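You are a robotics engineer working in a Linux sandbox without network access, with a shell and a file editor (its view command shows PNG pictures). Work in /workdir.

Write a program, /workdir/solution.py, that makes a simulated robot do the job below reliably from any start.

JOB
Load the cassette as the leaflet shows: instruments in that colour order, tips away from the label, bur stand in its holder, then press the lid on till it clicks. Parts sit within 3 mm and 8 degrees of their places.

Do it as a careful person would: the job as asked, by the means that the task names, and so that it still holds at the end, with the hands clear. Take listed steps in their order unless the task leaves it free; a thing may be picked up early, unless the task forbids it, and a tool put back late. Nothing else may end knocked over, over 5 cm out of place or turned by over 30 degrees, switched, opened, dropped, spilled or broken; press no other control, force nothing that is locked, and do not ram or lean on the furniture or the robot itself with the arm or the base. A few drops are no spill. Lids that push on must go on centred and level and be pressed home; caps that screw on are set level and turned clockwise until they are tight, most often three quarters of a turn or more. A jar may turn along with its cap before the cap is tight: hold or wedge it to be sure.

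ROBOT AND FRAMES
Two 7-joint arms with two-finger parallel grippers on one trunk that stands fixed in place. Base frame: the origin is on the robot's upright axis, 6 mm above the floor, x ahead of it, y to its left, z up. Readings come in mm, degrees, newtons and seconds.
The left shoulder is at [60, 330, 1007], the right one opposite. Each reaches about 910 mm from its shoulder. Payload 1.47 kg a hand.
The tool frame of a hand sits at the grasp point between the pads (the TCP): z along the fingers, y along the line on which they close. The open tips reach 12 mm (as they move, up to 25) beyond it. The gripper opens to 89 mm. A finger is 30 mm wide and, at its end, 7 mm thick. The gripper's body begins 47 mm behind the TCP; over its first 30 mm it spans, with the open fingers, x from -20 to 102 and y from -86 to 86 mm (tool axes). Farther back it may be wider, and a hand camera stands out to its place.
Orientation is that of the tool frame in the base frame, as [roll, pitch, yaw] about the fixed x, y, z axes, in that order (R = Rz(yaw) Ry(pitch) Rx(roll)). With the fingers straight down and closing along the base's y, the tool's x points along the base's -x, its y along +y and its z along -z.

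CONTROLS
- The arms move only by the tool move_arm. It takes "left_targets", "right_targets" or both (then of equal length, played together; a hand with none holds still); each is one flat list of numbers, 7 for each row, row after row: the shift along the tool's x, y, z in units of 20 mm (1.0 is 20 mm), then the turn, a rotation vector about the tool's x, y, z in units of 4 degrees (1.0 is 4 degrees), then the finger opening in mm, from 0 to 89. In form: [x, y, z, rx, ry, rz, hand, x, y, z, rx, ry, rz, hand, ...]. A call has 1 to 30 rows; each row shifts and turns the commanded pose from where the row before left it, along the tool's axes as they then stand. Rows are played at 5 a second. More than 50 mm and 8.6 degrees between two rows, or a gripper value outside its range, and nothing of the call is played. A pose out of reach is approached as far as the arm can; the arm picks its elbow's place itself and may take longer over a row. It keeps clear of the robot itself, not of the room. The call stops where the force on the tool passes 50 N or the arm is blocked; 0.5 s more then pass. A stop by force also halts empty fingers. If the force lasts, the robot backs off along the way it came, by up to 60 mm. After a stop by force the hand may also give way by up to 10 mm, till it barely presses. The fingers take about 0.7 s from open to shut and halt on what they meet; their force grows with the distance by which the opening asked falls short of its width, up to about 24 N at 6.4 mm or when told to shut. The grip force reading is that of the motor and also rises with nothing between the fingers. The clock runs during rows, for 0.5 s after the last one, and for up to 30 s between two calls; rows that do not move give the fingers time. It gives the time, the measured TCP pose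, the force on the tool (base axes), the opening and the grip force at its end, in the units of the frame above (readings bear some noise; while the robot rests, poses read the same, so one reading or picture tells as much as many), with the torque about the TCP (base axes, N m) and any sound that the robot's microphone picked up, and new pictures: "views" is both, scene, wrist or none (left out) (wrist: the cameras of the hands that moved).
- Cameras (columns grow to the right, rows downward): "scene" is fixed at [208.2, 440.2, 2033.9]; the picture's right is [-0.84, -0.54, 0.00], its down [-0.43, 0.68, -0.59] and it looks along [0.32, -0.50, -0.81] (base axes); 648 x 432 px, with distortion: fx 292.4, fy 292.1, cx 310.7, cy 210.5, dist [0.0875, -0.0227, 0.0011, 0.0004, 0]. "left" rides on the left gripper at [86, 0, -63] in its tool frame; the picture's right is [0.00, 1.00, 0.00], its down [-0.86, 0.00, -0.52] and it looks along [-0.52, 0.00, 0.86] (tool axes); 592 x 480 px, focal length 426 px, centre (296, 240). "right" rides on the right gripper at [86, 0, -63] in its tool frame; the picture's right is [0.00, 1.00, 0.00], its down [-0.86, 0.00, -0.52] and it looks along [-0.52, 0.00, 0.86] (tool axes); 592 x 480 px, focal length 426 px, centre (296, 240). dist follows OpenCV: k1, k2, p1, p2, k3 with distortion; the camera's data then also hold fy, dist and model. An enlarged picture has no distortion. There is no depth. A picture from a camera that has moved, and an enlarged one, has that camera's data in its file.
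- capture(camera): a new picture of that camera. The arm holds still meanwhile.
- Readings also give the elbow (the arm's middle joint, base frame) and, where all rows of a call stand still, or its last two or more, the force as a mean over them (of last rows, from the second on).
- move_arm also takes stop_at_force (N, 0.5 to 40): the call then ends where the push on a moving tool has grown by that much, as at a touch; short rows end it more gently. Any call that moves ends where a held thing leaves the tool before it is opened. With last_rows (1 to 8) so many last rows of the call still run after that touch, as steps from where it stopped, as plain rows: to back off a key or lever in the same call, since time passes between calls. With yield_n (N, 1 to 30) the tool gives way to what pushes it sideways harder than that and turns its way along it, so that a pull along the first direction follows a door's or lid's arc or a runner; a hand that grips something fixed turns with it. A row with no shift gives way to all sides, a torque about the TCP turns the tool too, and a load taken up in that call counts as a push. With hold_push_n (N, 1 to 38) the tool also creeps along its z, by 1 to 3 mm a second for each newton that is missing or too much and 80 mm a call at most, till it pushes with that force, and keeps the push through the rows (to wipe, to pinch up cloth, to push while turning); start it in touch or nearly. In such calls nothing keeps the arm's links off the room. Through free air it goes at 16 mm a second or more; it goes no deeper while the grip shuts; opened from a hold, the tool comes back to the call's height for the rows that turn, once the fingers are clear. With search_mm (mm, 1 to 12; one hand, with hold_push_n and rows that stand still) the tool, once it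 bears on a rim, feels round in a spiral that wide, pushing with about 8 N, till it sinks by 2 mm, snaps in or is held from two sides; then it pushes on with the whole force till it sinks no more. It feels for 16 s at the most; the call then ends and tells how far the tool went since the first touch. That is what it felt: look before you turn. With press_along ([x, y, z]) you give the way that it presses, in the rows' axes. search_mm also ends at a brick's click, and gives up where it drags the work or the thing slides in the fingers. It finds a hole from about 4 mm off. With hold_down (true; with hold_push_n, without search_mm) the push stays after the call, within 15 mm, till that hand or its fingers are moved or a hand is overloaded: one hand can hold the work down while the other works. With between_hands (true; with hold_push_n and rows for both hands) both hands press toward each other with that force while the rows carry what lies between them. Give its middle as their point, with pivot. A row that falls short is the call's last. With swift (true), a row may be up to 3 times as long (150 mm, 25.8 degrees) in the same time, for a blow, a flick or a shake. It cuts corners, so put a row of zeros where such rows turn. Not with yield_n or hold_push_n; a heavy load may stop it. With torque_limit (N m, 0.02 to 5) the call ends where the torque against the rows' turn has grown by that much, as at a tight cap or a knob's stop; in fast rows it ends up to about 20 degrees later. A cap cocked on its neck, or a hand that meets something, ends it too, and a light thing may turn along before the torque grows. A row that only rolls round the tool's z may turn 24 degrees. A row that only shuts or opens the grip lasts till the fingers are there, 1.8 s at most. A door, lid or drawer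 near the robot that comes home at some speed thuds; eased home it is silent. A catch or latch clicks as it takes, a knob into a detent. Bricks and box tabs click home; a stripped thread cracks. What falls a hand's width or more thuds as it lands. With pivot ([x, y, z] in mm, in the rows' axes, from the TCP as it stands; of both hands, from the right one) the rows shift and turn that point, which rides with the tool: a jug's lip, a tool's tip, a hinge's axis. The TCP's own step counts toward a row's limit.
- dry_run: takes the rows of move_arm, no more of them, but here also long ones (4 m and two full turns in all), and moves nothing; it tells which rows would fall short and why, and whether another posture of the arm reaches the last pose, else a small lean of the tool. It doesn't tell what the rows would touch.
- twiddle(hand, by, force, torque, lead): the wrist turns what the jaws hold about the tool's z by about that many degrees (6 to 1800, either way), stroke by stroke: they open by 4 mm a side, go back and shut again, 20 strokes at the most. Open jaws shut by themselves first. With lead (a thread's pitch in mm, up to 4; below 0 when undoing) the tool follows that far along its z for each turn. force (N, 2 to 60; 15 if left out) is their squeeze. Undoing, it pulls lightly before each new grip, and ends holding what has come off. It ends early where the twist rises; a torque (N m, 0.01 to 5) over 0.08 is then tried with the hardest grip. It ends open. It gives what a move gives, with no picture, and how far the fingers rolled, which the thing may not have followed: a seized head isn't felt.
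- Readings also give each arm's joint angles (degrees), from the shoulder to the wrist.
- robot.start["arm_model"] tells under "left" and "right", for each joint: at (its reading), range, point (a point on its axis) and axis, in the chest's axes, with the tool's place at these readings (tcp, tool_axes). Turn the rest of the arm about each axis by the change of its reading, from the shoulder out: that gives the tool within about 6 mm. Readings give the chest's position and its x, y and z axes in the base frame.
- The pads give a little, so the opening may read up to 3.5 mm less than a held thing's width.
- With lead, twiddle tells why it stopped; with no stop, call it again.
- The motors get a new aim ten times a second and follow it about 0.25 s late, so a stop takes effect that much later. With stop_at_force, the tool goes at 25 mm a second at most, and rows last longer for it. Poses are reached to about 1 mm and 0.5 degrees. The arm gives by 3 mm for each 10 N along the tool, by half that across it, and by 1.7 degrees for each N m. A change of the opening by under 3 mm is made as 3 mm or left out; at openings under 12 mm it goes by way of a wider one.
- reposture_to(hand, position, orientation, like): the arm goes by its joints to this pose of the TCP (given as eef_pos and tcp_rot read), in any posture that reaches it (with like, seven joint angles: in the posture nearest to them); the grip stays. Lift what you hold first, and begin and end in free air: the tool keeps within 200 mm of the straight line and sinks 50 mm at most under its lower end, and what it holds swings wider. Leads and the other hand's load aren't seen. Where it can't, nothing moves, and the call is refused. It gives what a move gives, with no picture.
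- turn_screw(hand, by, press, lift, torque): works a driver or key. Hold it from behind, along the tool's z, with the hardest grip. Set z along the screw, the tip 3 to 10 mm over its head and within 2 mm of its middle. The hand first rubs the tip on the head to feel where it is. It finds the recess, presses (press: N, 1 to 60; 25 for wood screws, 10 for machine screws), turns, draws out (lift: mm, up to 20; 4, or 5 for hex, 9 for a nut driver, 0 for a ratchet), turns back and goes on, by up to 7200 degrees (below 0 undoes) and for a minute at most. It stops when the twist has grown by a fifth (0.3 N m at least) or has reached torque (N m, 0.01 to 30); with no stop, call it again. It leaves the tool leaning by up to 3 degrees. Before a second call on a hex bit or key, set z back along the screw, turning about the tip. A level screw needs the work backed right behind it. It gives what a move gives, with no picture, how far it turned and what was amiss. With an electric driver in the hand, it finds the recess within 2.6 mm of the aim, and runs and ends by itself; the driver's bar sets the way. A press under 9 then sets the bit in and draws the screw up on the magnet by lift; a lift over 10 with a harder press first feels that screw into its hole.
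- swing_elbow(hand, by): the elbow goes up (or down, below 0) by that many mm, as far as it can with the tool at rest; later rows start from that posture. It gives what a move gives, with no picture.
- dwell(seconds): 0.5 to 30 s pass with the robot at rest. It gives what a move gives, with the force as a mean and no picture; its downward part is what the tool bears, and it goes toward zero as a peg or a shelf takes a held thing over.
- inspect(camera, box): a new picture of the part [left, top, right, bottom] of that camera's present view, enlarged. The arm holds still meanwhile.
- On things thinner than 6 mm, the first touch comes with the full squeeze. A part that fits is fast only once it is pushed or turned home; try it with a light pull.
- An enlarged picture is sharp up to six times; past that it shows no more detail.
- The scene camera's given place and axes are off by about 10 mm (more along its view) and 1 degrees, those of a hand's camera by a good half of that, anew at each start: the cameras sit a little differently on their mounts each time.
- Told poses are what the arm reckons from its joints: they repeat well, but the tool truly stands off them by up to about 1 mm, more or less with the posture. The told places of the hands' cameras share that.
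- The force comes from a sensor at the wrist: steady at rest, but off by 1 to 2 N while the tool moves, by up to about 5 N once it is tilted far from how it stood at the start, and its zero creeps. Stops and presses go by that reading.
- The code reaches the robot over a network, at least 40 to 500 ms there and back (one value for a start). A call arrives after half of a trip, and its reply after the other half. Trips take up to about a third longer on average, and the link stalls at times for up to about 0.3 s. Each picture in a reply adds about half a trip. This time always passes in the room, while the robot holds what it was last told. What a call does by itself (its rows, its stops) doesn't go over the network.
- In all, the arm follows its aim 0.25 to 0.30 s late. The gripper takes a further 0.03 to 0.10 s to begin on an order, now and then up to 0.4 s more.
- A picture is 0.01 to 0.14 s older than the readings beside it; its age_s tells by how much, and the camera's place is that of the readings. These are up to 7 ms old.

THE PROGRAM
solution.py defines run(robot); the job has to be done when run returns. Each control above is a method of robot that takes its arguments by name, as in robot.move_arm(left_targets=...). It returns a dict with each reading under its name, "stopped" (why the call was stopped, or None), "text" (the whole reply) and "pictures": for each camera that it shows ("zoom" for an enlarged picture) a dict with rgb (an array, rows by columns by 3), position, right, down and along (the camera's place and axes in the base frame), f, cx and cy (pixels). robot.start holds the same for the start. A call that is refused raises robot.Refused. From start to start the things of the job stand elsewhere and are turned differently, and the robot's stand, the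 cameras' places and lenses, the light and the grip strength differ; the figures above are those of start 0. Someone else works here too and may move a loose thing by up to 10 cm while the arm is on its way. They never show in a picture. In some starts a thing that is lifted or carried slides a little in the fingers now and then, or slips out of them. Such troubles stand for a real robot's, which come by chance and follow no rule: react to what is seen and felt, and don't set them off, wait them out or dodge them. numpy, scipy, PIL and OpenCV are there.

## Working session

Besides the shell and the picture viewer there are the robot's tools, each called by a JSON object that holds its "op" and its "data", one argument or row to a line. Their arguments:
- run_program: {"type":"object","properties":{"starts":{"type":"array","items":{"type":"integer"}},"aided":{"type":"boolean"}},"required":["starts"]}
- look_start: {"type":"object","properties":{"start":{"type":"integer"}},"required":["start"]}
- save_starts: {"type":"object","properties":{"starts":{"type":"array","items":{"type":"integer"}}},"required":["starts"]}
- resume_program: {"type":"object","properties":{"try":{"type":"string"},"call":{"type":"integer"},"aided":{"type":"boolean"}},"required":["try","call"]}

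Start 0 reads:
t: 0.0
left_eef_pos: [429.1, 173.5, 1061.2]
left_tcp_rot: [-180.0, 0.0, -180.0]
left_ft_force: [0.0, 0.0, 0.0]
left_moment: [0.0, 0.0, 0.0]
left_finger_gap: 88.7
left_gripper_force: 0.0
left_joint angles: [52.8, -17.2, -25.6, 117.2, -7.5, 78.4, -150.3]
left_elbow: [53.1, 377.0, 1301.0]
right_eef_pos: [416.3, -202.8, 1043.8]
right_tcp_rot: [180.0, 0.0, 179.9]
right_ft_force: [0.0, 0.0, 0.0]
right_moment: [0.0, 0.0, 0.0]
right_finger_gap: 88.7
right_gripper_force: 0.0
right_joint angles: [65.4, -25.8, -37.5, 123.4, -15.7, 78.0, -145.8]
right_elbow: [52.0, -425.0, 1289.0]
chest position: [0.0, -0.1, 1006.9]
chest axes: [[1.0, -0.0001, 0.0], [0.0001, 1.0, 0.0], [0.0, 0.0, 1.0]]
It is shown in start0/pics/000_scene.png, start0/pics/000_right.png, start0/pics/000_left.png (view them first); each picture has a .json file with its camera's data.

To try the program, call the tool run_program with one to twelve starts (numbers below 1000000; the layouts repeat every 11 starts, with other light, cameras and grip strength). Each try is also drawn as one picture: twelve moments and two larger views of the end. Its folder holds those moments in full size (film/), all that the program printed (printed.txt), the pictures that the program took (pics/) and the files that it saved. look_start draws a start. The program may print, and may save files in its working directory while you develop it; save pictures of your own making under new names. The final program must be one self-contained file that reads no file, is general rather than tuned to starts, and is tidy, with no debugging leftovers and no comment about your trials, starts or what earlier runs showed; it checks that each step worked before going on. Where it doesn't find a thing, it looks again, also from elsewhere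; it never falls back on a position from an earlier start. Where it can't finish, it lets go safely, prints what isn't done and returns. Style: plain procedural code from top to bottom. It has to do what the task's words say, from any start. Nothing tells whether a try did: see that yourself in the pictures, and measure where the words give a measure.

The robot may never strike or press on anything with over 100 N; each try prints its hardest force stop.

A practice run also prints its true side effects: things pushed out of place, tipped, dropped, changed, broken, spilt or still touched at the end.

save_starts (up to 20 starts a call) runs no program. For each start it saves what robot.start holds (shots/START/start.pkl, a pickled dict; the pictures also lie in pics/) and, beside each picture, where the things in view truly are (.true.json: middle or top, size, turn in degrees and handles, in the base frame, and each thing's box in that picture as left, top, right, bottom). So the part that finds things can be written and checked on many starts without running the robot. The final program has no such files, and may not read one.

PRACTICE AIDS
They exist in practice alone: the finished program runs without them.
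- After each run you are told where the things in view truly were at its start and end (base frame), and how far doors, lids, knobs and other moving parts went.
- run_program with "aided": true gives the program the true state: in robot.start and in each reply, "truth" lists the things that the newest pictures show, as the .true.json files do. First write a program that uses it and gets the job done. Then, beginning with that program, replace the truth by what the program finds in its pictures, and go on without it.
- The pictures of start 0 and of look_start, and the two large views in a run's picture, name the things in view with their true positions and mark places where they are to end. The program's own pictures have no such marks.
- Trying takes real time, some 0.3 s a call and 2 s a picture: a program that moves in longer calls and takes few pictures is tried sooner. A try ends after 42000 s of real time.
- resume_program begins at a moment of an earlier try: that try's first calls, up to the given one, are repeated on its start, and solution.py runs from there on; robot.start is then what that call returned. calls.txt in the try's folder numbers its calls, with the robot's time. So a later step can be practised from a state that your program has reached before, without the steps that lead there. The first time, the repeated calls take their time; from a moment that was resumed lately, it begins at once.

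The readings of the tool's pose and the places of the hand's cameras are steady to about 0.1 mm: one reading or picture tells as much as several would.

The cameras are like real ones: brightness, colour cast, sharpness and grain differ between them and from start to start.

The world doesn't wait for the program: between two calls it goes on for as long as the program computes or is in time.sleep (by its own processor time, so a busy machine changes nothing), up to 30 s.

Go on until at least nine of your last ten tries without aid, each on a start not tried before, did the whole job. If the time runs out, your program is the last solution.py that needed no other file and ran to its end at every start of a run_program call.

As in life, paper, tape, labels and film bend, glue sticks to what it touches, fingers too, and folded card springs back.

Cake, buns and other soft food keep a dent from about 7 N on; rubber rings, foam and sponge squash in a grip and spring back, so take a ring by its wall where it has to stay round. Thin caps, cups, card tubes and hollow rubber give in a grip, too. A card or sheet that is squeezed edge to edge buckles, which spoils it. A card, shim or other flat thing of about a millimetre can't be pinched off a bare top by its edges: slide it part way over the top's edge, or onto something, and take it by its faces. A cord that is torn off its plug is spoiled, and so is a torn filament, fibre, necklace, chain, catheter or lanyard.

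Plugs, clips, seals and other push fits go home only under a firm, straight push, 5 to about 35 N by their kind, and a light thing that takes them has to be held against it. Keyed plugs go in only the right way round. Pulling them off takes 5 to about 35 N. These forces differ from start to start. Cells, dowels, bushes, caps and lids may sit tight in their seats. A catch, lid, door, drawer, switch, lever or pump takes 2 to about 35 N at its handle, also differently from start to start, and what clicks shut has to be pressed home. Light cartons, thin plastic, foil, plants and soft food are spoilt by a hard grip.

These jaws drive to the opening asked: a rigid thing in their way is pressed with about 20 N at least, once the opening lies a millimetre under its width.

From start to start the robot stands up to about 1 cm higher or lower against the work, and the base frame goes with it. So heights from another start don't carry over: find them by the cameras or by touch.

```bash
cd /workdir; ls -laR . | head -50; cat start0/pics/*.json; nproc; python3 -c "import cv2, scipy, numpy; print(cv2.__version__, scipy.__version__, numpy.__version__)"
```

```text
.:
total 16
drwxr-xr-x  4 agent agent 4096 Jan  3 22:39 .
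drwxr-xr-x 22 root  root  4096 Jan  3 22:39 ..
drwxr-xr-x  2 agent agent 4096 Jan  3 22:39 pics
drwxr-xr-x  3 agent agent 4096 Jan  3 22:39 start0

./pics:
total 8
drwxr-xr-x 2 agent agent 4096 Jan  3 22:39 .
drwxr-xr-x 4 agent agent 4096 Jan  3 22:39 ..

./start0:
total 12
drwxr-xr-x 3 agent agent 4096 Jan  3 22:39 .
drwxr-xr-x 4 agent agent 4096 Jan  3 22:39 ..
drwxr-xr-x 2 agent agent 4096 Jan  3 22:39 pics

./start0/pics:
total 1272
drwxr-xr-x 2 agent agent   4096 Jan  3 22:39 .
drwxr-xr-x 3 agent agent   4096 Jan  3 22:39 ..
-rw-r--r-- 1 agent agent    193 Jan  1  1970 000_left.json
-rw-r--r-- 1 agent agent 464694 Jan  1  1970 000_left.png
-rw-r--r-- 1 agent agent    195 Jan  1  1970 000_right.json
-rw-r--r-- 1 agent agent 393493 Jan  1  1970 000_right.png
-rw-r--r-- 1 agent agent    272 Jan  1  1970 000_scene.json
-rw-r--r-- 1 agent agent 417159 Jan  1  1970 000_scene.png
{"position": [342.0, 173.5, 1124.2], "right": [0.0002, 1.0, -0.0024], "down": [0.8561, 0.001, 0.5169], "along": [0.5169, -0.0021, -0.8561], "f": 425.8, "cx": 296.0, "cy": 240.0, "age_s": 0.024}{"position": [331.0, -203.9, 1106.6], "right": [0.001, 1.0, -0.0013], "down": [0.8563, -0.0002, 0.5166], "along": [0.5166, -0.0017, -0.8563], "f": 425.8, "cx": 296.0, "cy": 240.0, "age_s": 0.037}{"position": [208.2, 440.2, 2033.9], "right": [-0.844, -0.5364, 0.0], "down": [-0.4334, 0.682, -0.5891], "along": [0.316, -0.4972, -0.8081], "f": 292.4, "cx": 310.7, "cy": 210.5, "fy": 292.1, "dist": [0.0875, -0.0227, 0.0011, 0.0004, 0], "model": "radial", "age_s": 0.107}2
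4.12.0 1.16.1 2.3.5
```

View /workdir/start0/pics/000_scene.png

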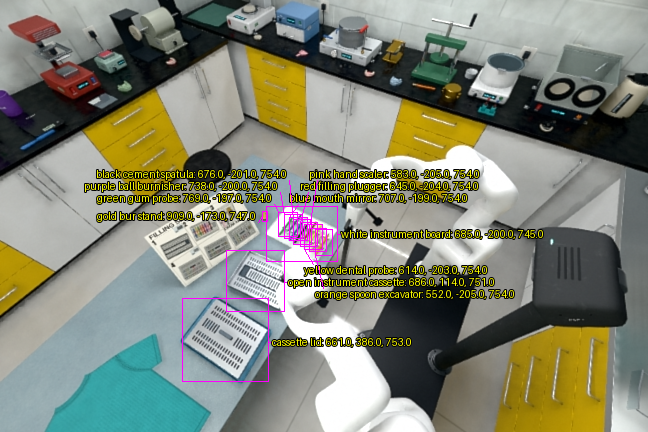

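View /workdir/start0/pics/000_right.png

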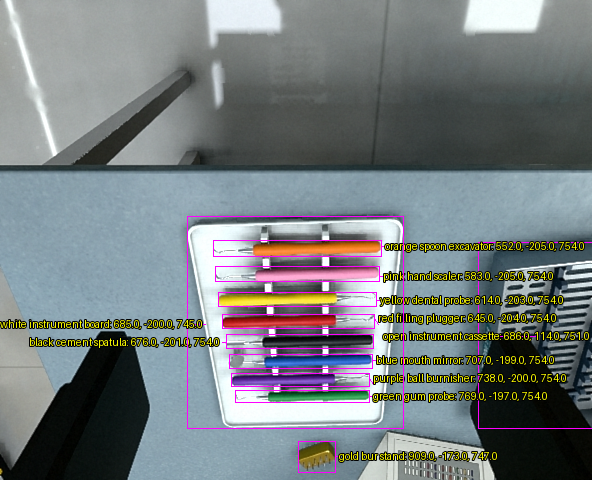

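View /workdir/start0/pics/000_left.png

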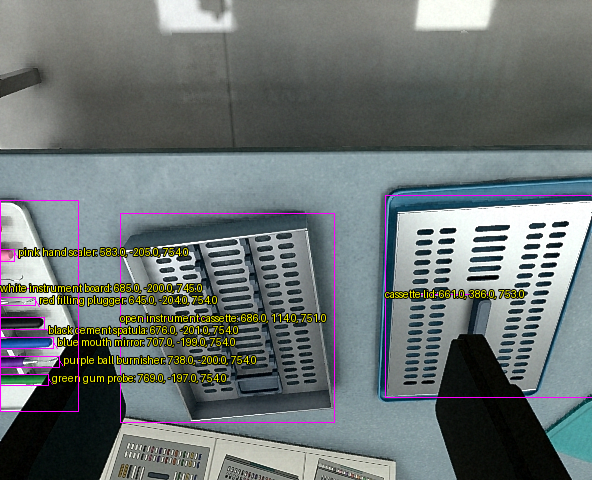

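{"op": "save_starts", "data": {
  "starts": [0,1,2,3,4,5,6,7,8,9,10,11,12,13,14,15,16,17,18,19]
}}

```text
shots/0: start.pkl, pics/000_scene.true.json, pics/000_right.true.json, pics/000_left.true.json
shots/1: start.pkl, pics/000_scene.true.json, pics/000_right.true.json, pics/000_left.true.json
shots/2: start.pkl, pics/000_scene.true.json, pics/000_right.true.json, pics/000_left.true.json
shots/3: start.pkl, pics/000_scene.true.json, pics/000_right.true.json, pics/000_left.true.json
shots/4: start.pkl, pics/000_scene.true.json, pics/000_right.true.json, pics/000_left.true.json
shots/5: start.pkl, pics/000_scene.true.json, pics/000_right.true.json, pics/000_left.true.json
shots/6: start.pkl, pics/000_scene.true.json, pics/000_right.true.json, pics/000_left.true.json
shots/7: start.pkl, pics/000_scene.true.json, pics/000_right.true.json, pics/000_left.true.json
shots/8: start.pkl, pics/000_scene.true.json, pics/000_right.true.json, pics/000_left.true.json
shots/9: start.pkl, pics/000_scene.true.json, pics/000_right.true.json, pics/000_left.true.json
shots/10: start.pkl, pics/000_scene.true.json, pics/000_right.true.json, pics/000_left.true.json
shots/11: start.pkl, pics/000_scene.true.json, pics/000_right.true.json, pics/000_left.true.json
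shots/12: start.pkl, pics/000_scene.true.json, pics/000_right.true.json, pics/000_left.true.json
shots/13: start.pkl, pics/000_scene.true.json, pics/000_right.true.json, pics/000_left.true.json
shots/14: start.pkl, pics/000_scene.true.json, pics/000_right.true.json, pics/000_left.true.json
shots/15: start.pkl, pics/000_scene.true.json, pics/000_right.true.json, pics/000_left.true.json
shots/16: start.pkl, pics/000_scene.true.json, pics/000_right.true.json, pics/000_left.true.json
shots/17: start.pkl, pics/000_scene.true.json, pics/000_right.true.json, pics/000_left.true.json
shots/18: start.pkl, pics/000_scene.true.json, pics/000_right.true.json, pics/000_left.true.json
shots/19: start.pkl, pics/000_scene.true.json, pics/000_right.true.json, pics/000_left.true.json
```

```bash
cd /workdir; ls -R shots/0; cat shots/0/pics/000_scene.true.json; echo; python3 -c "
import pickle
s=pickle.load(open('shots/0/start.pkl','rb'))
for k,v in s.items():
    if k=='pictures':
        for c,p in v.items(): print(c,{a:(b if a!='rgb' else b.shape) for a,b in p.items()})
    else: print(k,repr(v))
"
```

```text
shots/0:
pics
start.pkl

shots/0/pics:
000_left.json
000_left.png
000_left.true.json
000_right.json
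000_right.png
000_right.true.json
000_scene.json
000_scene.png
000_scene.true.json
{"time_s": 0.0, "things": [{"name": "open instrument cassette", "centre": [686.0, 114.0, 751.0], "size": [270.0, 190.0, 34.0], "yaw": 8.0, "tilt": 0, "foot_top_z": [734.0, 768.0], "box": [226, 250, 284, 311]}, {"name": "blue mouth mirror", "centre": [707.0, -199.0, 754.0], "size": [20.0, 14.0, 167.0], "yaw": -178.0, "tilt": 90, "foot_top_z": [747.0, 760.0], "box": [289, 217, 307, 240]}, {"name": "yellow dental probe", "centre": [614.0, -203.0, 754.0], "size": [12.0, 13.0, 167.0], "yaw": 2.0, "tilt": 90, "foot_top_z": [747.0, 760.0], "box": [304, 224, 322, 249]}, {"name": "green gum probe", "centre": [769.0, -197.0, 754.0], "size": [12.0, 13.0, 167.0], "yaw": -178.0, "tilt": 90, "foot_top_z": [747.0, 760.0], "box": [278, 212, 297, 236]}, {"name": "orange spoon excavator", "centre": [552.0, -205.0, 754.0], "size": [12.0, 12.0, 165.0], "yaw": -178.0, "tilt": 90, "foot_top_z": [748.0, 760.0], "box": [315, 229, 332, 255]}, {"name": "red filling plugger", "centre": [645.0, -204.0, 754.0], "size": [12.0, 12.0, 164.0], "yaw": 2.0, "tilt": 90, "foot_top_z": [748.0, 760.0], "box": [300, 222, 317, 246]}, {"name": "purple ball burnisher", "centre": [738.0, -200.0, 754.0], "size": [12.0, 12.0, 164.0], "yaw": 2.0, "tilt": 90, "foot_top_z": [748.0, 760.0], "box": [284, 214, 302, 238]}, {"name": "pink hand scaler", "centre": [583.0, -205.0, 754.0], "size": [12.0, 12.0, 167.0], "yaw": -178.0, "tilt": 90, "foot_top_z": [748.0, 760.0], "box": [309, 228, 326, 251]}, {"name": "black cement spatula", "centre": [676.0, -201.0, 754.0], "size": [12.0, 12.0, 167.0], "yaw": -178.0, "tilt": 90, "foot_top_z": [748.0, 760.0], "box": [293, 219, 311, 244]}, {"name": "gold bur stand", "centre": [909.0, -173.0, 747.0], "size":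 [24.0, 50.0, 25.0], "yaw": 30.0, "tilt": 0, "foot_top_z": [734.0, 759.0], "box": [262, 211, 267, 221]}, {"name": "cassette lid", "centre": [661.0, 386.0, 753.0], "size": [276.0, 196.0, 30.0], "yaw": 4.0, "tilt": 0, "foot_top_z": [738.0, 768.0], "box": [182, 298, 268, 381]}, {"name": "white instrument board", "centre": [685.0, -200.0, 745.0], "size": [215.0, 315.0, 21.0], "yaw": -88.0, "tilt": 0, "foot_top_z": [734.0, 755.0], "box": [266, 206, 337, 261]}]}
stopped None
text 't: 0.0\nleft_eef_pos: [429.1, 173.5, 1061.2]\nleft_tcp_rot: [-180.0, 0.0, -180.0]\nleft_ft_force: [0.0, 0.0, 0.0]\nleft_moment: [0.0, 0.0, 0.0]\nleft_finger_gap: 88.7\nleft_gripper_force: 0.0\nleft_joint angles: [52.8, -17.2, -25.6, 117.2, -7.5, 78.4, -150.3]\nleft_elbow: [53.1, 377.0, 1301.0]\nright_eef_pos: [416.3, -202.8, 1043.8]\nright_tcp_rot: [180.0, 0.0, 179.9]\nright_ft_force: [0.0, 0.0, 0.0]\nright_moment: [0.0, 0.0, 0.0]\nright_finger_gap: 88.7\nright_gripper_force: 0.0\nright_joint angles: [65.4, -25.8, -37.5, 123.4, -15.7, 78.0, -145.8]\nright_elbow: [52.0, -425.0, 1289.0]\nchest position: [0.0, -0.1, 1006.9]\nchest axes: [[1.0, -0.0001, 0.0], [0.0001, 1.0, 0.0], [0.0, 0.0, 1.0]]'
t 0.0
left_eef_pos [429.1, 173.5, 1061.2]
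left_tcp_rot [-180.0, 0.0, -180.0]
left_ft_force [0.0, 0.0, 0.0]
left_moment [0.0, 0.0, 0.0]
left_finger_gap 88.7
left_gripper_force 0.0
left_joint angles [52.8, -17.2, -25.6, 117.2, -7.5, 78.4, -150.3]
left_elbow [53.1, 377.0, 1301.0]
right_eef_pos [416.3, -202.8, 1043.8]
right_tcp_rot [180.0, 0.0, 179.9]
right_ft_force [0.0, 0.0, 0.0]
right_moment [0.0, 0.0, 0.0]
right_finger_gap 88.7
right_gripper_force 0.0
right_joint angles [65.4, -25.8, -37.5, 123.4, -15.7, 78.0, -145.8]
right_elbow [52.0, -425.0, 1289.0]
chest position [0.0, -0.1, 1006.9]
chest axes [[1.0, -0.0001, 0.0], [0.0001, 1.0, 0.0], [0.0, 0.0, 1.0]]
scene {'position': array([ 208.2,  440.2, 2033.9]), 'right': array([-0.844 , -0.5364,  0.    ]), 'down': array([-0.4334,  0.682 , -0.5891]), 'along': array([ 0.316 , -0.4972, -0.8081]), 'f': 292.4, 'cx': 310.7, 'cy': 210.5, 'fy': 292.1, 'dist': array([ 0.0875, -0.0227,  0.0011,  0.0004,  0.    ]), 'model': 'radial', 'age_s': 0.107, 'rgb': (432, 648, 3)}
right {'position': array([ 331. , -203.9, 1106.6]), 'right': array([ 0.001 ,  1.    , -0.0013]), 'down': array([ 8.563e-01, -2.000e-04,  5.166e-01]), 'along': array([ 0.5166, -0.0017, -0.8563]), 'f': 425.8, 'cx': 296.0, 'cy': 240.0, 'age_s': 0.037, 'rgb': (480, 592, 3)}
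left {'position': array([ 342. ,  173.5, 1124.2]), 'right': array([ 2.0e-04,  1.0e+00, -2.4e-03]), 'down': array([0.8561, 0.001 , 0.5169]), 'along': array([ 0.5169, -0.0021, -0.8561]), 'f': 425.8, 'cx': 296.0, 'cy': 240.0, 'age_s': 0.024, 'rgb': (480, 592, 3)}
arm_model {'left': {'at': [52.81, -17.19, -25.59, 117.21, -7.46, 78.43, -150.29], 'range': [[-175.0, 175.0], [-116.0, 118.0], [-175.0, 175.0], [-3.0, 181.0], [-175.0, 175.0], [-95.0, 178.0], [-175.0, 175.0]], 'point': [[60.0, 330.0, 0.0], [60.0, 330.0, 0.0], [7.6, 399.0, 279.9], [53.1, 376.7, 293.9], [362.8, 211.4, 300.8], [362.8, 211.4, 300.8], [428.9, 173.7, 203.9]], 'axis': [[0.0, 0.0, -1.0], [0.7966, 0.6045, 0.0], [0.1787, -0.2355, -0.9553], [0.469, 0.8739, -0.1277], [-0.8509, 0.4858, 0.1997], [0.4957, 0.8685, -0.0005], [-0.0005, 0.0009, 1.0]], 'slides': [False, False, False, False, False, False, False], 'tcp': [429.0, 173.6, 54.1], 'tool_axes': [[-1.0, 0.0002, -0.0005], [0.0002, 1.0, -0.0009], [0.0005, -0.0009, -1.0]]}, 'right': {'at': [65.45, -25.76, -37.47, 123.43, -15.68, 77.98, -145.76], 'range': [[-175.0, 175.0], [-116.0, 118.0], [-175.0, 175.0], [-3.0, 181.0], [-175.0, 175.0], [-95.0, 178.0], [-175.0, 175.0]], 'point': [[60.0, -330.0, 0.0], [60.0, -330.0, 0.0], [7.1, -445.8, 263.9], [51.7, -425.0, 282.0], [353.5, -245.4, 283.7], [353.5, -245.4, 283.7], [416.4, -202.7, 186.7]], 'axis': [[0.0, 0.0, 1.0], [-0.9096, 0.4155, 0.0], [-0.1806, -0.3954, 0.9006], [-0.4943, 0.8281, 0.2644], [0.8092, 0.5495, -0.2082], [-0.5618, 0.8273, 0.0], [0.0001, 0.0001, -1.0]], 'slides': [False, False, False, False, False, False, False], 'tcp': [416.4, -202.7, 36.9], 'tool_axes': [[-1.0, 0.0011, -0.0001], [0.0011, 1.0, 0.0001], [0.0001, 0.0001, -1.0]]}}
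```

```bash
cd /workdir; python3 -c "
import pickle,json
for i in range(20):
    s=pickle.load(open(f'shots/{i}/start.pkl','rb'))
    print('==',i,s['left_eef_pos'],s['right_eef_pos'],s['pictures']['scene']['position'],s['pictures']['scene']['f'],s['pictures']['left']['f'],s['pictures']['right']['f'],s['pictures']['left']['rgb'].shape,s['pictures']['scene']['rgb'].shape)
    T={}
    for c in ['scene','left','right']:
        for t in json.load(open(f'shots/{i}/pics/000_{c}.true.json'))['things']: T[t['name']]=t
    if i<13:
      for t in T.values(): print('   ',t['name'],t['centre'],t['size'],t['yaw'],t['foot_top_z'],[k for k in t if k not in ('name','centre','size','yaw','tilt','foot_top_z','box')])
"
python3 -c "
import cv2,numpy as np
for g in range(3):
    rows=[]
    for i in range(g*4,g*4+4):
        ims=[cv2.imread(f'/workdir/shots/{i}/pics/000_{c}.png') for c in ['scene','right','left']]
        ims=[cv2.resize(m,(int(m.shape[1]*480/m.shape[0]),480)) for m in ims]
        r=np.hstack(ims); rows.append(cv2.resize(r,(1900,480)))
    cv2.imwrite(f'/tmp/g{g}.png',np.vstack(rows))
"
```

```text
== 0 [429.1, 173.5, 1061.2] [416.3, -202.8, 1043.8] [ 208.2  440.2 2033.9] 292.4 425.8 425.8 (480, 592, 3) (432, 648, 3)
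    open instrument cassette [686.0, 114.0, 751.0] [270.0, 190.0, 34.0] 8.0 [734.0, 768.0] []
    blue mouth mirror [707.0, -199.0, 754.0] [20.0, 14.0, 167.0] -178.0 [747.0, 760.0] []
    yellow dental probe [614.0, -203.0, 754.0] [12.0, 13.0, 167.0] 2.0 [747.0, 760.0] []
    green gum probe [769.0, -197.0, 754.0] [12.0, 13.0, 167.0] -178.0 [747.0, 760.0] []
    orange spoon excavator [552.0, -205.0, 754.0] [12.0, 12.0, 165.0] -178.0 [748.0, 760.0] []
    red filling plugger [645.0, -204.0, 754.0] [12.0, 12.0, 164.0] 2.0 [748.0, 760.0] []
    purple ball burnisher [738.0, -200.0, 754.0] [12.0, 12.0, 164.0] 2.0 [748.0, 760.0] []
    pink hand scaler [583.0, -205.0, 754.0] [12.0, 12.0, 167.0] -178.0 [748.0, 760.0] []
    black cement spatula [676.0, -201.0, 754.0] [12.0, 12.0, 167.0] -178.0 [748.0, 760.0] []
    gold bur stand [909.0, -173.0, 747.0] [24.0, 50.0, 25.0] 30.0 [734.0, 759.0] []
    cassette lid [661.0, 386.0, 753.0] [276.0, 196.0, 30.0] 4.0 [738.0, 768.0] []
    white instrument board [685.0, -200.0, 745.0] [215.0, 315.0, 21.0] -88.0 [734.0, 755.0] []
== 1 [419.9, 194.3, 1072.3] [458.3, -658.0, 1074.7] [  41.5   67.3 2263.5] 351.7 425.8 425.8 (480, 592, 3) (432, 648, 3)
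    open instrument cassette [704.0, 165.0, 750.0] [270.0, 190.0, 34.0] 176.0 [733.0, 767.0] []
    blue mouth mirror [726.0, -119.0, 752.0] [20.0, 14.0, 167.0] 179.0 [745.0, 759.0] []
    yellow dental probe [633.0, -117.0, 752.0] [12.0, 13.0, 167.0] -1.0 [746.0, 759.0] []
    green gum probe [788.0, -120.0, 752.0] [12.0, 13.0, 167.0] 179.0 [746.0, 759.0] []
    orange spoon excavator [571.0, -115.0, 753.0] [12.0, 12.0, 165.0] 179.0 [747.0, 759.0] []
    red filling plugger [664.0, -119.0, 753.0] [12.0, 12.0, 164.0] -1.0 [747.0, 759.0] []
    purple ball burnisher [757.0, -121.0, 753.0] [12.0, 12.0, 164.0] -1.0 [747.0, 759.0] []
    pink hand scaler [602.0, -116.0, 753.0] [12.0, 12.0, 167.0] 179.0 [747.0, 759.0] []
    black cement spatula [695.0, -118.0, 753.0] [12.0, 12.0, 167.0] 179.0 [747.0, 759.0] []
    gold bur stand [826.0, -54.0, 749.0] [24.0, 50.0, 25.0] -171.0 [737.0, 762.0] []
    cassette lid [649.0, 430.0, 752.0] [276.0, 196.0, 30.0] -5.0 [737.0, 767.0] []
== 2 [442.2, 137.6, 1023.9] [411.1, -212.9, 1072.9] [  80.1  427.2 1951. ] 328.0 425.8 425.8 (480, 592, 3) (432, 648, 3)
    open instrument cassette [689.0, 23.0, 763.0] [270.0, 190.0, 34.0] -95.0 [746.0, 780.0] []
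    blue mouth mirror [729.0, -255.0, 765.0] [20.0, 14.0, 167.0] -180.0 [758.0, 772.0] []
    yellow dental probe [636.0, -255.0, 765.0] [12.0, 13.0, 167.0] 0.0 [759.0, 772.0] []
    green gum probe [791.0, -255.0, 765.0] [12.0, 13.0, 167.0] -180.0 [759.0, 772.0] []
    orange spoon excavator [574.0, -254.0, 766.0] [12.0, 12.0, 165.0] -180.0 [760.0, 772.0] []
    red filling plugger [667.0, -257.0, 766.0] [12.0, 12.0, 164.0] 0.0 [760.0, 772.0] []
    purple ball burnisher [760.0, -257.0, 766.0] [12.0, 12.0, 164.0] 0.0 [760.0, 772.0] []
    pink hand scaler [605.0, -255.0, 766.0] [12.0, 12.0, 167.0] -180.0 [760.0, 772.0] []
    black cement spatula [698.0, -255.0, 766.0] [12.0, 12.0, 167.0] -180.0 [760.0, 772.0] []
    gold bur stand [835.0, -255.0, 762.0] [24.0, 50.0, 25.0] 0.0 [750.0, 775.0] []
    cassette lid [691.0, 328.0, 765.0] [276.0, 196.0, 30.0] 16.0 [750.0, 780.0] []
    blue lid board [691.0, 328.0, 751.0] [215.0, 315.0, 10.0] -74.0 [746.0, 756.0] []
    white instrument board [707.0, -255.0, 756.0] [215.0, 315.0, 21.0] -90.0 [746.0, 767.0] []
== 3 [389.4, 42.4, 1100.2] [468.3, -437.7, 1024.3] [ 179.   216.2 2136.3] 314.1 425.8 425.8 (480, 592, 3) (432, 648, 3)
    open instrument cassette [696.0, -94.0, 766.0] [270.0, 190.0, 34.0] -111.0 [749.0, 783.0] []
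    blue mouth mirror [697.0, -398.0, 768.0] [20.0, 14.0, 167.0] 174.0 [762.0, 775.0] []
    yellow dental probe [605.0, -389.0, 768.0] [12.0, 13.0, 167.0] -6.0 [762.0, 775.0] []
    green gum probe [759.0, -405.0, 768.0] [12.0, 13.0, 167.0] 174.0 [762.0, 775.0] []
    orange spoon excavator [543.0, -381.0, 769.0] [12.0, 12.0, 165.0] 174.0 [763.0, 775.0] []
    red filling plugger [636.0, -393.0, 769.0] [12.0, 12.0, 164.0] -6.0 [763.0, 775.0] []
    purple ball burnisher [728.0, -403.0, 769.0] [12.0, 12.0, 164.0] -6.0 [763.0, 775.0] []
    pink hand scaler [574.0, -385.0, 769.0] [12.0, 12.0, 167.0] 174.0 [763.0, 775.0] []
    black cement spatula [667.0, -395.0, 769.0] [12.0, 12.0, 167.0] 174.0 [763.0, 775.0] []
    gold bur stand [803.0, -409.0, 766.0] [24.0, 50.0, 25.0] -6.0 [753.0, 778.0] []
    cassette lid [736.0, 234.0, 768.0] [276.0, 196.0, 30.0] -6.0 [753.0, 783.0] []
    white instrument board [675.0, -396.0, 760.0] [215.0, 315.0, 21.0] -96.0 [749.0, 770.0] []
== 4 [386.5, 61.8, 1081.4] [414.5, -336.4, 1080.3] [ -26.2  108.5 2135.6] 391.6 425.8 425.8 (480, 592, 3) (432, 648, 3)
    open instrument cassette [696.0, -103.0, 762.0] [270.0, 190.0, 34.0] -95.0 [745.0, 779.0] []
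    blue mouth mirror [716.0, -396.0, 764.0] [20.0, 14.0, 167.0] 173.0 [757.0, 771.0] []
    yellow dental probe [624.0, -385.0, 764.0] [12.0, 13.0, 167.0] -7.0 [758.0, 771.0] []
    green gum probe [777.0, -404.0, 764.0] [12.0, 13.0, 167.0] 173.0 [758.0, 771.0] []
    orange spoon excavator [562.0, -376.0, 765.0] [12.0, 12.0, 165.0] 173.0 [759.0, 771.0] []
    red filling plugger [654.0, -390.0, 765.0] [12.0, 12.0, 164.0] -7.0 [759.0, 771.0] []
    purple ball burnisher [747.0, -402.0, 765.0] [12.0, 12.0, 164.0] -7.0 [759.0, 771.0] []
    pink hand scaler [593.0, -381.0, 765.0] [12.0, 12.0, 167.0] 173.0 [759.0, 771.0] []
    black cement spatula [685.0, -392.0, 765.0] [12.0, 12.0, 167.0] 173.0 [759.0, 771.0] []
    gold bur stand [831.0, -350.0, 761.0] [24.0, 50.0, 25.0] -173.0 [749.0, 774.0] []
    cassette lid [742.0, 190.0, 764.0] [276.0, 196.0, 30.0] 6.0 [749.0, 779.0] []
    white instrument board [694.0, -394.0, 755.0] [215.0, 315.0, 21.0] -97.0 [745.0, 766.0] []
== 5 [452.1, 99.2, 999.9] [375.3, -270.6, 1068.3] [ 373.5 1634.7 1298.3] 588.8 425.8 425.8 (480, 592, 3) (432, 648, 3)
    open instrument cassette [688.0, 0.0, 752.0] [270.0, 190.0, 34.0] -103.0 [735.0, 769.0] []
    blue mouth mirror [703.0, -309.0, 754.0] [20.0, 14.0, 167.0] -179.0 [748.0, 761.0] []
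    yellow dental probe [610.0, -311.0, 754.0] [12.0, 13.0, 167.0] 1.0 [748.0, 761.0] []
    green gum probe [765.0, -308.0, 754.0] [12.0, 13.0, 167.0] -179.0 [748.0, 761.0] []
    orange spoon excavator [548.0, -311.0, 755.0] [12.0, 12.0, 165.0] -179.0 [749.0, 761.0] []
    red filling plugger [641.0, -312.0, 755.0] [12.0, 12.0, 164.0] 1.0 [749.0, 761.0] []
    purple ball burnisher [734.0, -310.0, 755.0] [12.0, 12.0, 164.0] 1.0 [749.0, 761.0] []
    pink hand scaler [579.0, -311.0, 755.0] [12.0, 12.0, 167.0] -179.0 [749.0, 761.0] []
    black cement spatula [672.0, -309.0, 755.0] [12.0, 12.0, 167.0] -179.0 [749.0, 761.0] []
    gold bur stand [809.0, -307.0, 752.0] [24.0, 50.0, 25.0] 1.0 [739.0, 764.0] []
    cassette lid [721.0, 324.0, 754.0] [276.0, 196.0, 30.0] -17.0 [739.0, 769.0] []
    blue lid board [721.0, 324.0, 740.0] [215.0, 315.0, 10.0] -107.0 [735.0, 745.0] []
    white instrument board [681.0, -309.0, 746.0] [215.0, 315.0, 21.0] -89.0 [735.0, 756.0] []
== 6 [436.1, 155.4, 996.0] [479.5, -254.4, 999.3] [ 260.   197.5 2230.6] 299.4 425.8 425.8 (480, 592, 3) (432, 648, 3)
    open instrument cassette [682.0, 16.0, 767.0] [270.0, 190.0, 34.0] 172.0 [750.0, 784.0] []
    blue mouth mirror [730.0, -242.0, 769.0] [20.0, 14.0, 167.0] 176.0 [762.0, 776.0] []
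    yellow dental probe [637.0, -235.0, 769.0] [12.0, 13.0, 167.0] -4.0 [763.0, 776.0] []
    green gum probe [792.0, -246.0, 769.0] [12.0, 13.0, 167.0] 176.0 [763.0, 776.0] []
    orange spoon excavator [575.0, -230.0, 770.0] [12.0, 12.0, 165.0] 176.0 [764.0, 776.0] []
    red filling plugger [668.0, -239.0, 770.0] [12.0, 12.0, 164.0] -4.0 [764.0, 776.0] []
    purple ball burnisher [761.0, -245.0, 770.0] [12.0, 12.0, 164.0] -4.0 [764.0, 776.0] []
    pink hand scaler [606.0, -233.0, 770.0] [12.0, 12.0, 167.0] 176.0 [764.0, 776.0] []
    black cement spatula [699.0, -239.0, 770.0] [12.0, 12.0, 167.0] 176.0 [764.0, 776.0] []
    gold bur stand [919.0, -246.0, 762.0] [24.0, 50.0, 25.0] 75.0 [750.0, 775.0] []
    cassette lid [707.0, 343.0, 769.0] [276.0, 196.0, 30.0] -6.0 [754.0, 784.0] []
    white instrument board [708.0, -240.0, 760.0] [215.0, 315.0, 21.0] -94.0 [750.0, 771.0] []
    blue lid board [707.0, 343.0, 755.0] [215.0, 315.0, 10.0] -96.0 [750.0, 760.0] []
== 7 [462.1, 26.5, 1026.7] [469.7, -431.0, 1061.8] [-346.1  -89.9 2021.3] 375.6 425.8 425.8 (480, 592, 3) (432, 648, 3)
    open instrument cassette [729.0, -64.0, 765.0] [270.0, 190.0, 34.0] -78.0 [748.0, 782.0] []
    blue mouth mirror [719.0, -351.0, 767.0] [20.0, 14.0, 167.0] 175.0 [761.0, 774.0] []
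    yellow dental probe [627.0, -342.0, 767.0] [12.0, 13.0, 167.0] -5.0 [761.0, 774.0] []
    green gum probe [781.0, -356.0, 767.0] [12.0, 13.0, 167.0] 175.0 [761.0, 774.0] []
    orange spoon excavator [565.0, -336.0, 768.0] [12.0, 12.0, 165.0] 175.0 [762.0, 774.0] []
    red filling plugger [658.0, -347.0, 768.0] [12.0, 12.0, 164.0] -5.0 [762.0, 774.0] []
    purple ball burnisher [750.0, -355.0, 768.0] [12.0, 12.0, 164.0] -5.0 [762.0, 774.0] []
    pink hand scaler [596.0, -339.0, 768.0] [12.0, 12.0, 167.0] 175.0 [762.0, 774.0] []
    black cement spatula [689.0, -348.0, 768.0] [12.0, 12.0, 167.0] 175.0 [762.0, 774.0] []
    gold bur stand [912.0, -380.0, 761.0] [24.0, 50.0, 25.0] -148.0 [748.0, 773.0] []
    cassette lid [750.0, 234.0, 767.0] [276.0, 196.0, 30.0] -4.0 [752.0, 782.0] []
    white instrument board [698.0, -348.0, 759.0] [215.0, 315.0, 21.0] -95.0 [748.0, 769.0] []
== 8 [481.9, 100.5, 976.2] [467.5, -293.9, 1021.4] [ 145.6  227.6 2171. ] 333.1 425.8 425.8 (480, 592, 3) (432, 648, 3)
    open instrument cassette [687.0, 14.0, 750.0] [270.0, 190.0, 34.0] -26.0 [733.0, 767.0] []
    blue mouth mirror [701.0, -274.0, 752.0] [20.0, 14.0, 167.0] 175.0 [745.0, 759.0] []
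    yellow dental probe [609.0, -266.0, 752.0] [12.0, 13.0, 167.0] -5.0 [746.0, 759.0] []
    green gum probe [763.0, -280.0, 752.0] [12.0, 13.0, 167.0] 175.0 [746.0, 759.0] []
    orange spoon excavator [547.0, -259.0, 753.0] [12.0, 12.0, 165.0] 175.0 [747.0, 759.0] []
    red filling plugger [639.0, -270.0, 753.0] [12.0, 12.0, 164.0] -5.0 [747.0, 759.0] []
    purple ball burnisher [732.0, -279.0, 753.0] [12.0, 12.0, 164.0] -5.0 [747.0, 759.0] []
    pink hand scaler [578.0, -263.0, 753.0] [12.0, 12.0, 167.0] 175.0 [747.0, 759.0] []
    black cement spatula [670.0, -271.0, 753.0] [12.0, 12.0, 167.0] 175.0 [747.0, 759.0] []
    gold bur stand [808.0, -312.0, 749.0] [24.0, 50.0, 25.0] 176.0 [737.0, 762.0] []
    cassette lid [752.0, 301.0, 752.0] [276.0, 196.0, 30.0] -11.0 [737.0, 767.0] []
    white instrument board [679.0, -272.0, 743.0] [215.0, 315.0, 21.0] -95.0 [733.0, 754.0] []
    blue lid board [752.0, 301.0, 738.0] [215.0, 315.0, 10.0] -101.0 [733.0, 743.0] []
== 9 [460.5, 45.8, 997.2] [272.5, -669.3, 1055.4] [  40.1  -30.7 2259.2] 355.4 425.8 425.8 (480, 592, 3) (432, 648, 3)
    open instrument cassette [674.0, -42.0, 764.0] [270.0, 190.0, 34.0] -102.0 [747.0, 781.0] []
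    blue mouth mirror [693.0, -348.0, 767.0] [20.0, 14.0, 167.0] 179.0 [760.0, 773.0] []
    yellow dental probe [600.0, -346.0, 767.0] [12.0, 13.0, 167.0] -1.0 [760.0, 773.0] []
    green gum probe [755.0, -349.0, 767.0] [12.0, 13.0, 167.0] 179.0 [760.0, 773.0] []
    orange spoon excavator [538.0, -344.0, 767.0] [12.0, 12.0, 165.0] 179.0 [761.0, 773.0] []
    red filling plugger [631.0, -348.0, 767.0] [12.0, 12.0, 164.0] -1.0 [761.0, 773.0] []
    purple ball burnisher [724.0, -350.0, 767.0] [12.0, 12.0, 164.0] -1.0 [761.0, 773.0] []
    pink hand scaler [569.0, -345.0, 767.0] [12.0, 12.0, 167.0] 179.0 [761.0, 773.0] []
    black cement spatula [662.0, -347.0, 767.0] [12.0, 12.0, 167.0] 179.0 [761.0, 773.0] []
    gold bur stand [923.0, -346.0, 760.0] [24.0, 50.0, 25.0] -158.0 [747.0, 772.0] []
    cassette lid [702.0, 242.0, 766.0] [276.0, 196.0, 30.0] -6.0 [751.0, 781.0] []
    blue lid board [702.0, 242.0, 752.0] [215.0, 315.0, 10.0] -96.0 [747.0, 757.0] []
== 10 [462.7, 15.5, 1086.9] [423.2, -285.0, 1076.1] [  96.6  239.5 2033.9] 342.8 425.8 425.8 (480, 592, 3) (432, 648, 3)
    open instrument cassette [684.0, -69.0, 765.0] [270.0, 190.0, 34.0] 166.0 [748.0, 782.0] []
    blue mouth mirror [681.0, -344.0, 767.0] [20.0, 14.0, 167.0] 173.0 [760.0, 774.0] []
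    yellow dental probe [589.0, -333.0, 767.0] [12.0, 13.0, 167.0] -7.0 [760.0, 774.0] []
    green gum probe [743.0, -351.0, 767.0] [12.0, 13.0, 167.0] 173.0 [760.0, 774.0] []
    orange spoon excavator [527.0, -324.0, 768.0] [12.0, 12.0, 165.0] 173.0 [762.0, 774.0] []
    red filling plugger [619.0, -338.0, 768.0] [12.0, 12.0, 164.0] -7.0 [762.0, 774.0] []
    purple ball burnisher [712.0, -349.0, 768.0] [12.0, 12.0, 164.0] -7.0 [762.0, 774.0] []
    pink hand scaler [558.0, -329.0, 768.0] [12.0, 12.0, 167.0] 173.0 [762.0, 774.0] []
    black cement spatula [650.0, -340.0, 768.0] [12.0, 12.0, 167.0] 173.0 [762.0, 774.0] []
    gold bur stand [856.0, -336.0, 760.0] [24.0, 50.0, 25.0] 162.0 [748.0, 773.0] []
    cassette lid [717.0, 177.0, 767.0] [276.0, 196.0, 30.0] -3.0 [752.0, 782.0] []
    white instrument board [659.0, -341.0, 758.0] [215.0, 315.0, 21.0] -97.0 [748.0, 769.0] []
== 11 [427.4, 178.7, 1071.4] [528.2, -277.6, 991.3] [ 250.   324.3 2164.7] 286.8 425.8 425.8 (480, 592, 3) (432, 648, 3)
    open instrument cassette [686.0, 114.0, 763.0] [270.0, 190.0, 34.0] 8.0 [746.0, 780.0] []
    blue mouth mirror [707.0, -199.0, 765.0] [20.0, 14.0, 167.0] -178.0 [758.0, 772.0] []
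    yellow dental probe [614.0, -203.0, 765.0] [12.0, 13.0, 167.0] 2.0 [758.0, 772.0] []
    green gum probe [769.0, -197.0, 765.0] [12.0, 13.0, 167.0] -178.0 [758.0, 772.0] []
    orange spoon excavator [552.0, -205.0, 766.0] [12.0, 12.0, 165.0] -178.0 [760.0, 772.0] []
    red filling plugger [645.0, -204.0, 766.0] [12.0, 12.0, 164.0] 2.0 [760.0, 772.0] []
    purple ball burnisher [738.0, -200.0, 766.0] [12.0, 12.0, 164.0] 2.0 [760.0, 772.0] []
    pink hand scaler [583.0, -205.0, 766.0] [12.0, 12.0, 167.0] -178.0 [760.0, 772.0] []
    black cement spatula [676.0, -201.0, 766.0] [12.0, 12.0, 167.0] -178.0 [760.0, 772.0] []
    gold bur stand [909.0, -173.0, 758.0] [24.0, 50.0, 25.0] 30.0 [746.0, 771.0] []
    cassette lid [661.0, 386.0, 765.0] [276.0, 196.0, 30.0] 4.0 [750.0, 780.0] []
    white instrument board [685.0, -200.0, 756.0] [215.0, 315.0, 21.0] -88.0 [746.0, 767.0] []
== 12 [412.1, 209.7, 1061.9] [458.6, -657.8, 1030.7] [ 303.8  436.7 2115.4] 286.5 425.8 425.8 (480, 592, 3) (432, 648, 3)
    open instrument cassette [704.0, 165.0, 748.0] [270.0, 190.0, 34.0] 176.0 [731.0, 765.0] []
    blue mouth mirror [726.0, -119.0, 750.0] [20.0, 14.0, 167.0] 179.0 [744.0, 757.0] []
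    yellow dental probe [633.0, -117.0, 750.0] [12.0, 13.0, 167.0] -1.0 [744.0, 757.0] []
    green gum probe [788.0, -120.0, 750.0] [12.0, 13.0, 167.0] 179.0 [744.0, 757.0] []
    orange spoon excavator [571.0, -115.0, 751.0] [12.0, 12.0, 165.0] 179.0 [745.0, 757.0] []
    red filling plugger [664.0, -119.0, 751.0] [12.0, 12.0, 164.0] -1.0 [745.0, 757.0] []
    purple ball burnisher [757.0, -121.0, 751.0] [12.0, 12.0, 164.0] -1.0 [745.0, 757.0] []
    pink hand scaler [602.0, -116.0, 751.0] [12.0, 12.0, 167.0] 179.0 [745.0, 757.0] []
    black cement spatula [695.0, -118.0, 751.0] [12.0, 12.0, 167.0] 179.0 [745.0, 757.0] []
    gold bur stand [826.0, -54.0, 748.0] [24.0, 50.0, 25.0] -171.0 [735.0, 760.0] []
    cassette lid [649.0, 430.0, 750.0] [276.0, 196.0, 30.0] -5.0 [735.0, 765.0] []
== 13 [437.3, 151.1, 1039.6] [448.6, -289.7, 980.6] [ 499.   709.2 1730. ] 302.5 425.8 425.8 (480, 592, 3) (432, 648, 3)
== 14 [391.3, 26.0, 1090.3] [459.9, -353.5, 1034.4] [ 114.    96.8 2197.5] 330.4 425.8 425.8 (480, 592, 3) (432, 648, 3)
== 15 [462.4, 13.3, 1006.5] [426.5, -321.7, 1002.0] [  98.3   61.1 2215.3] 379.9 425.8 425.8 (480, 592, 3) (432, 648, 3)
== 16 [386.7, 61.4, 1057.4] [441.6, -301.1, 986.4] [ 459.7  637.  1846. ] 299.9 425.8 425.8 (480, 592, 3) (432, 648, 3)
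== 17 [431.7, 167.0, 1002.7] [394.8, -241.1, 1065.8] [ 384.2  607.2 1859.8] 305.2 425.8 425.8 (480, 592, 3) (432, 648, 3)
== 18 [384.5, 73.8, 1074.3] [442.1, -378.1, 983.9] [-179.6  422.9 2245.6] 478.8 425.8 425.8 (480, 592, 3) (432, 648, 3)
== 19 [519.9, 97.9, 991.2] [428.6, -241.9, 1066.6] [ 230.9  500.3 1948.7] 331.2 425.8 425.8 (480, 592, 3) (432, 648, 3)
```

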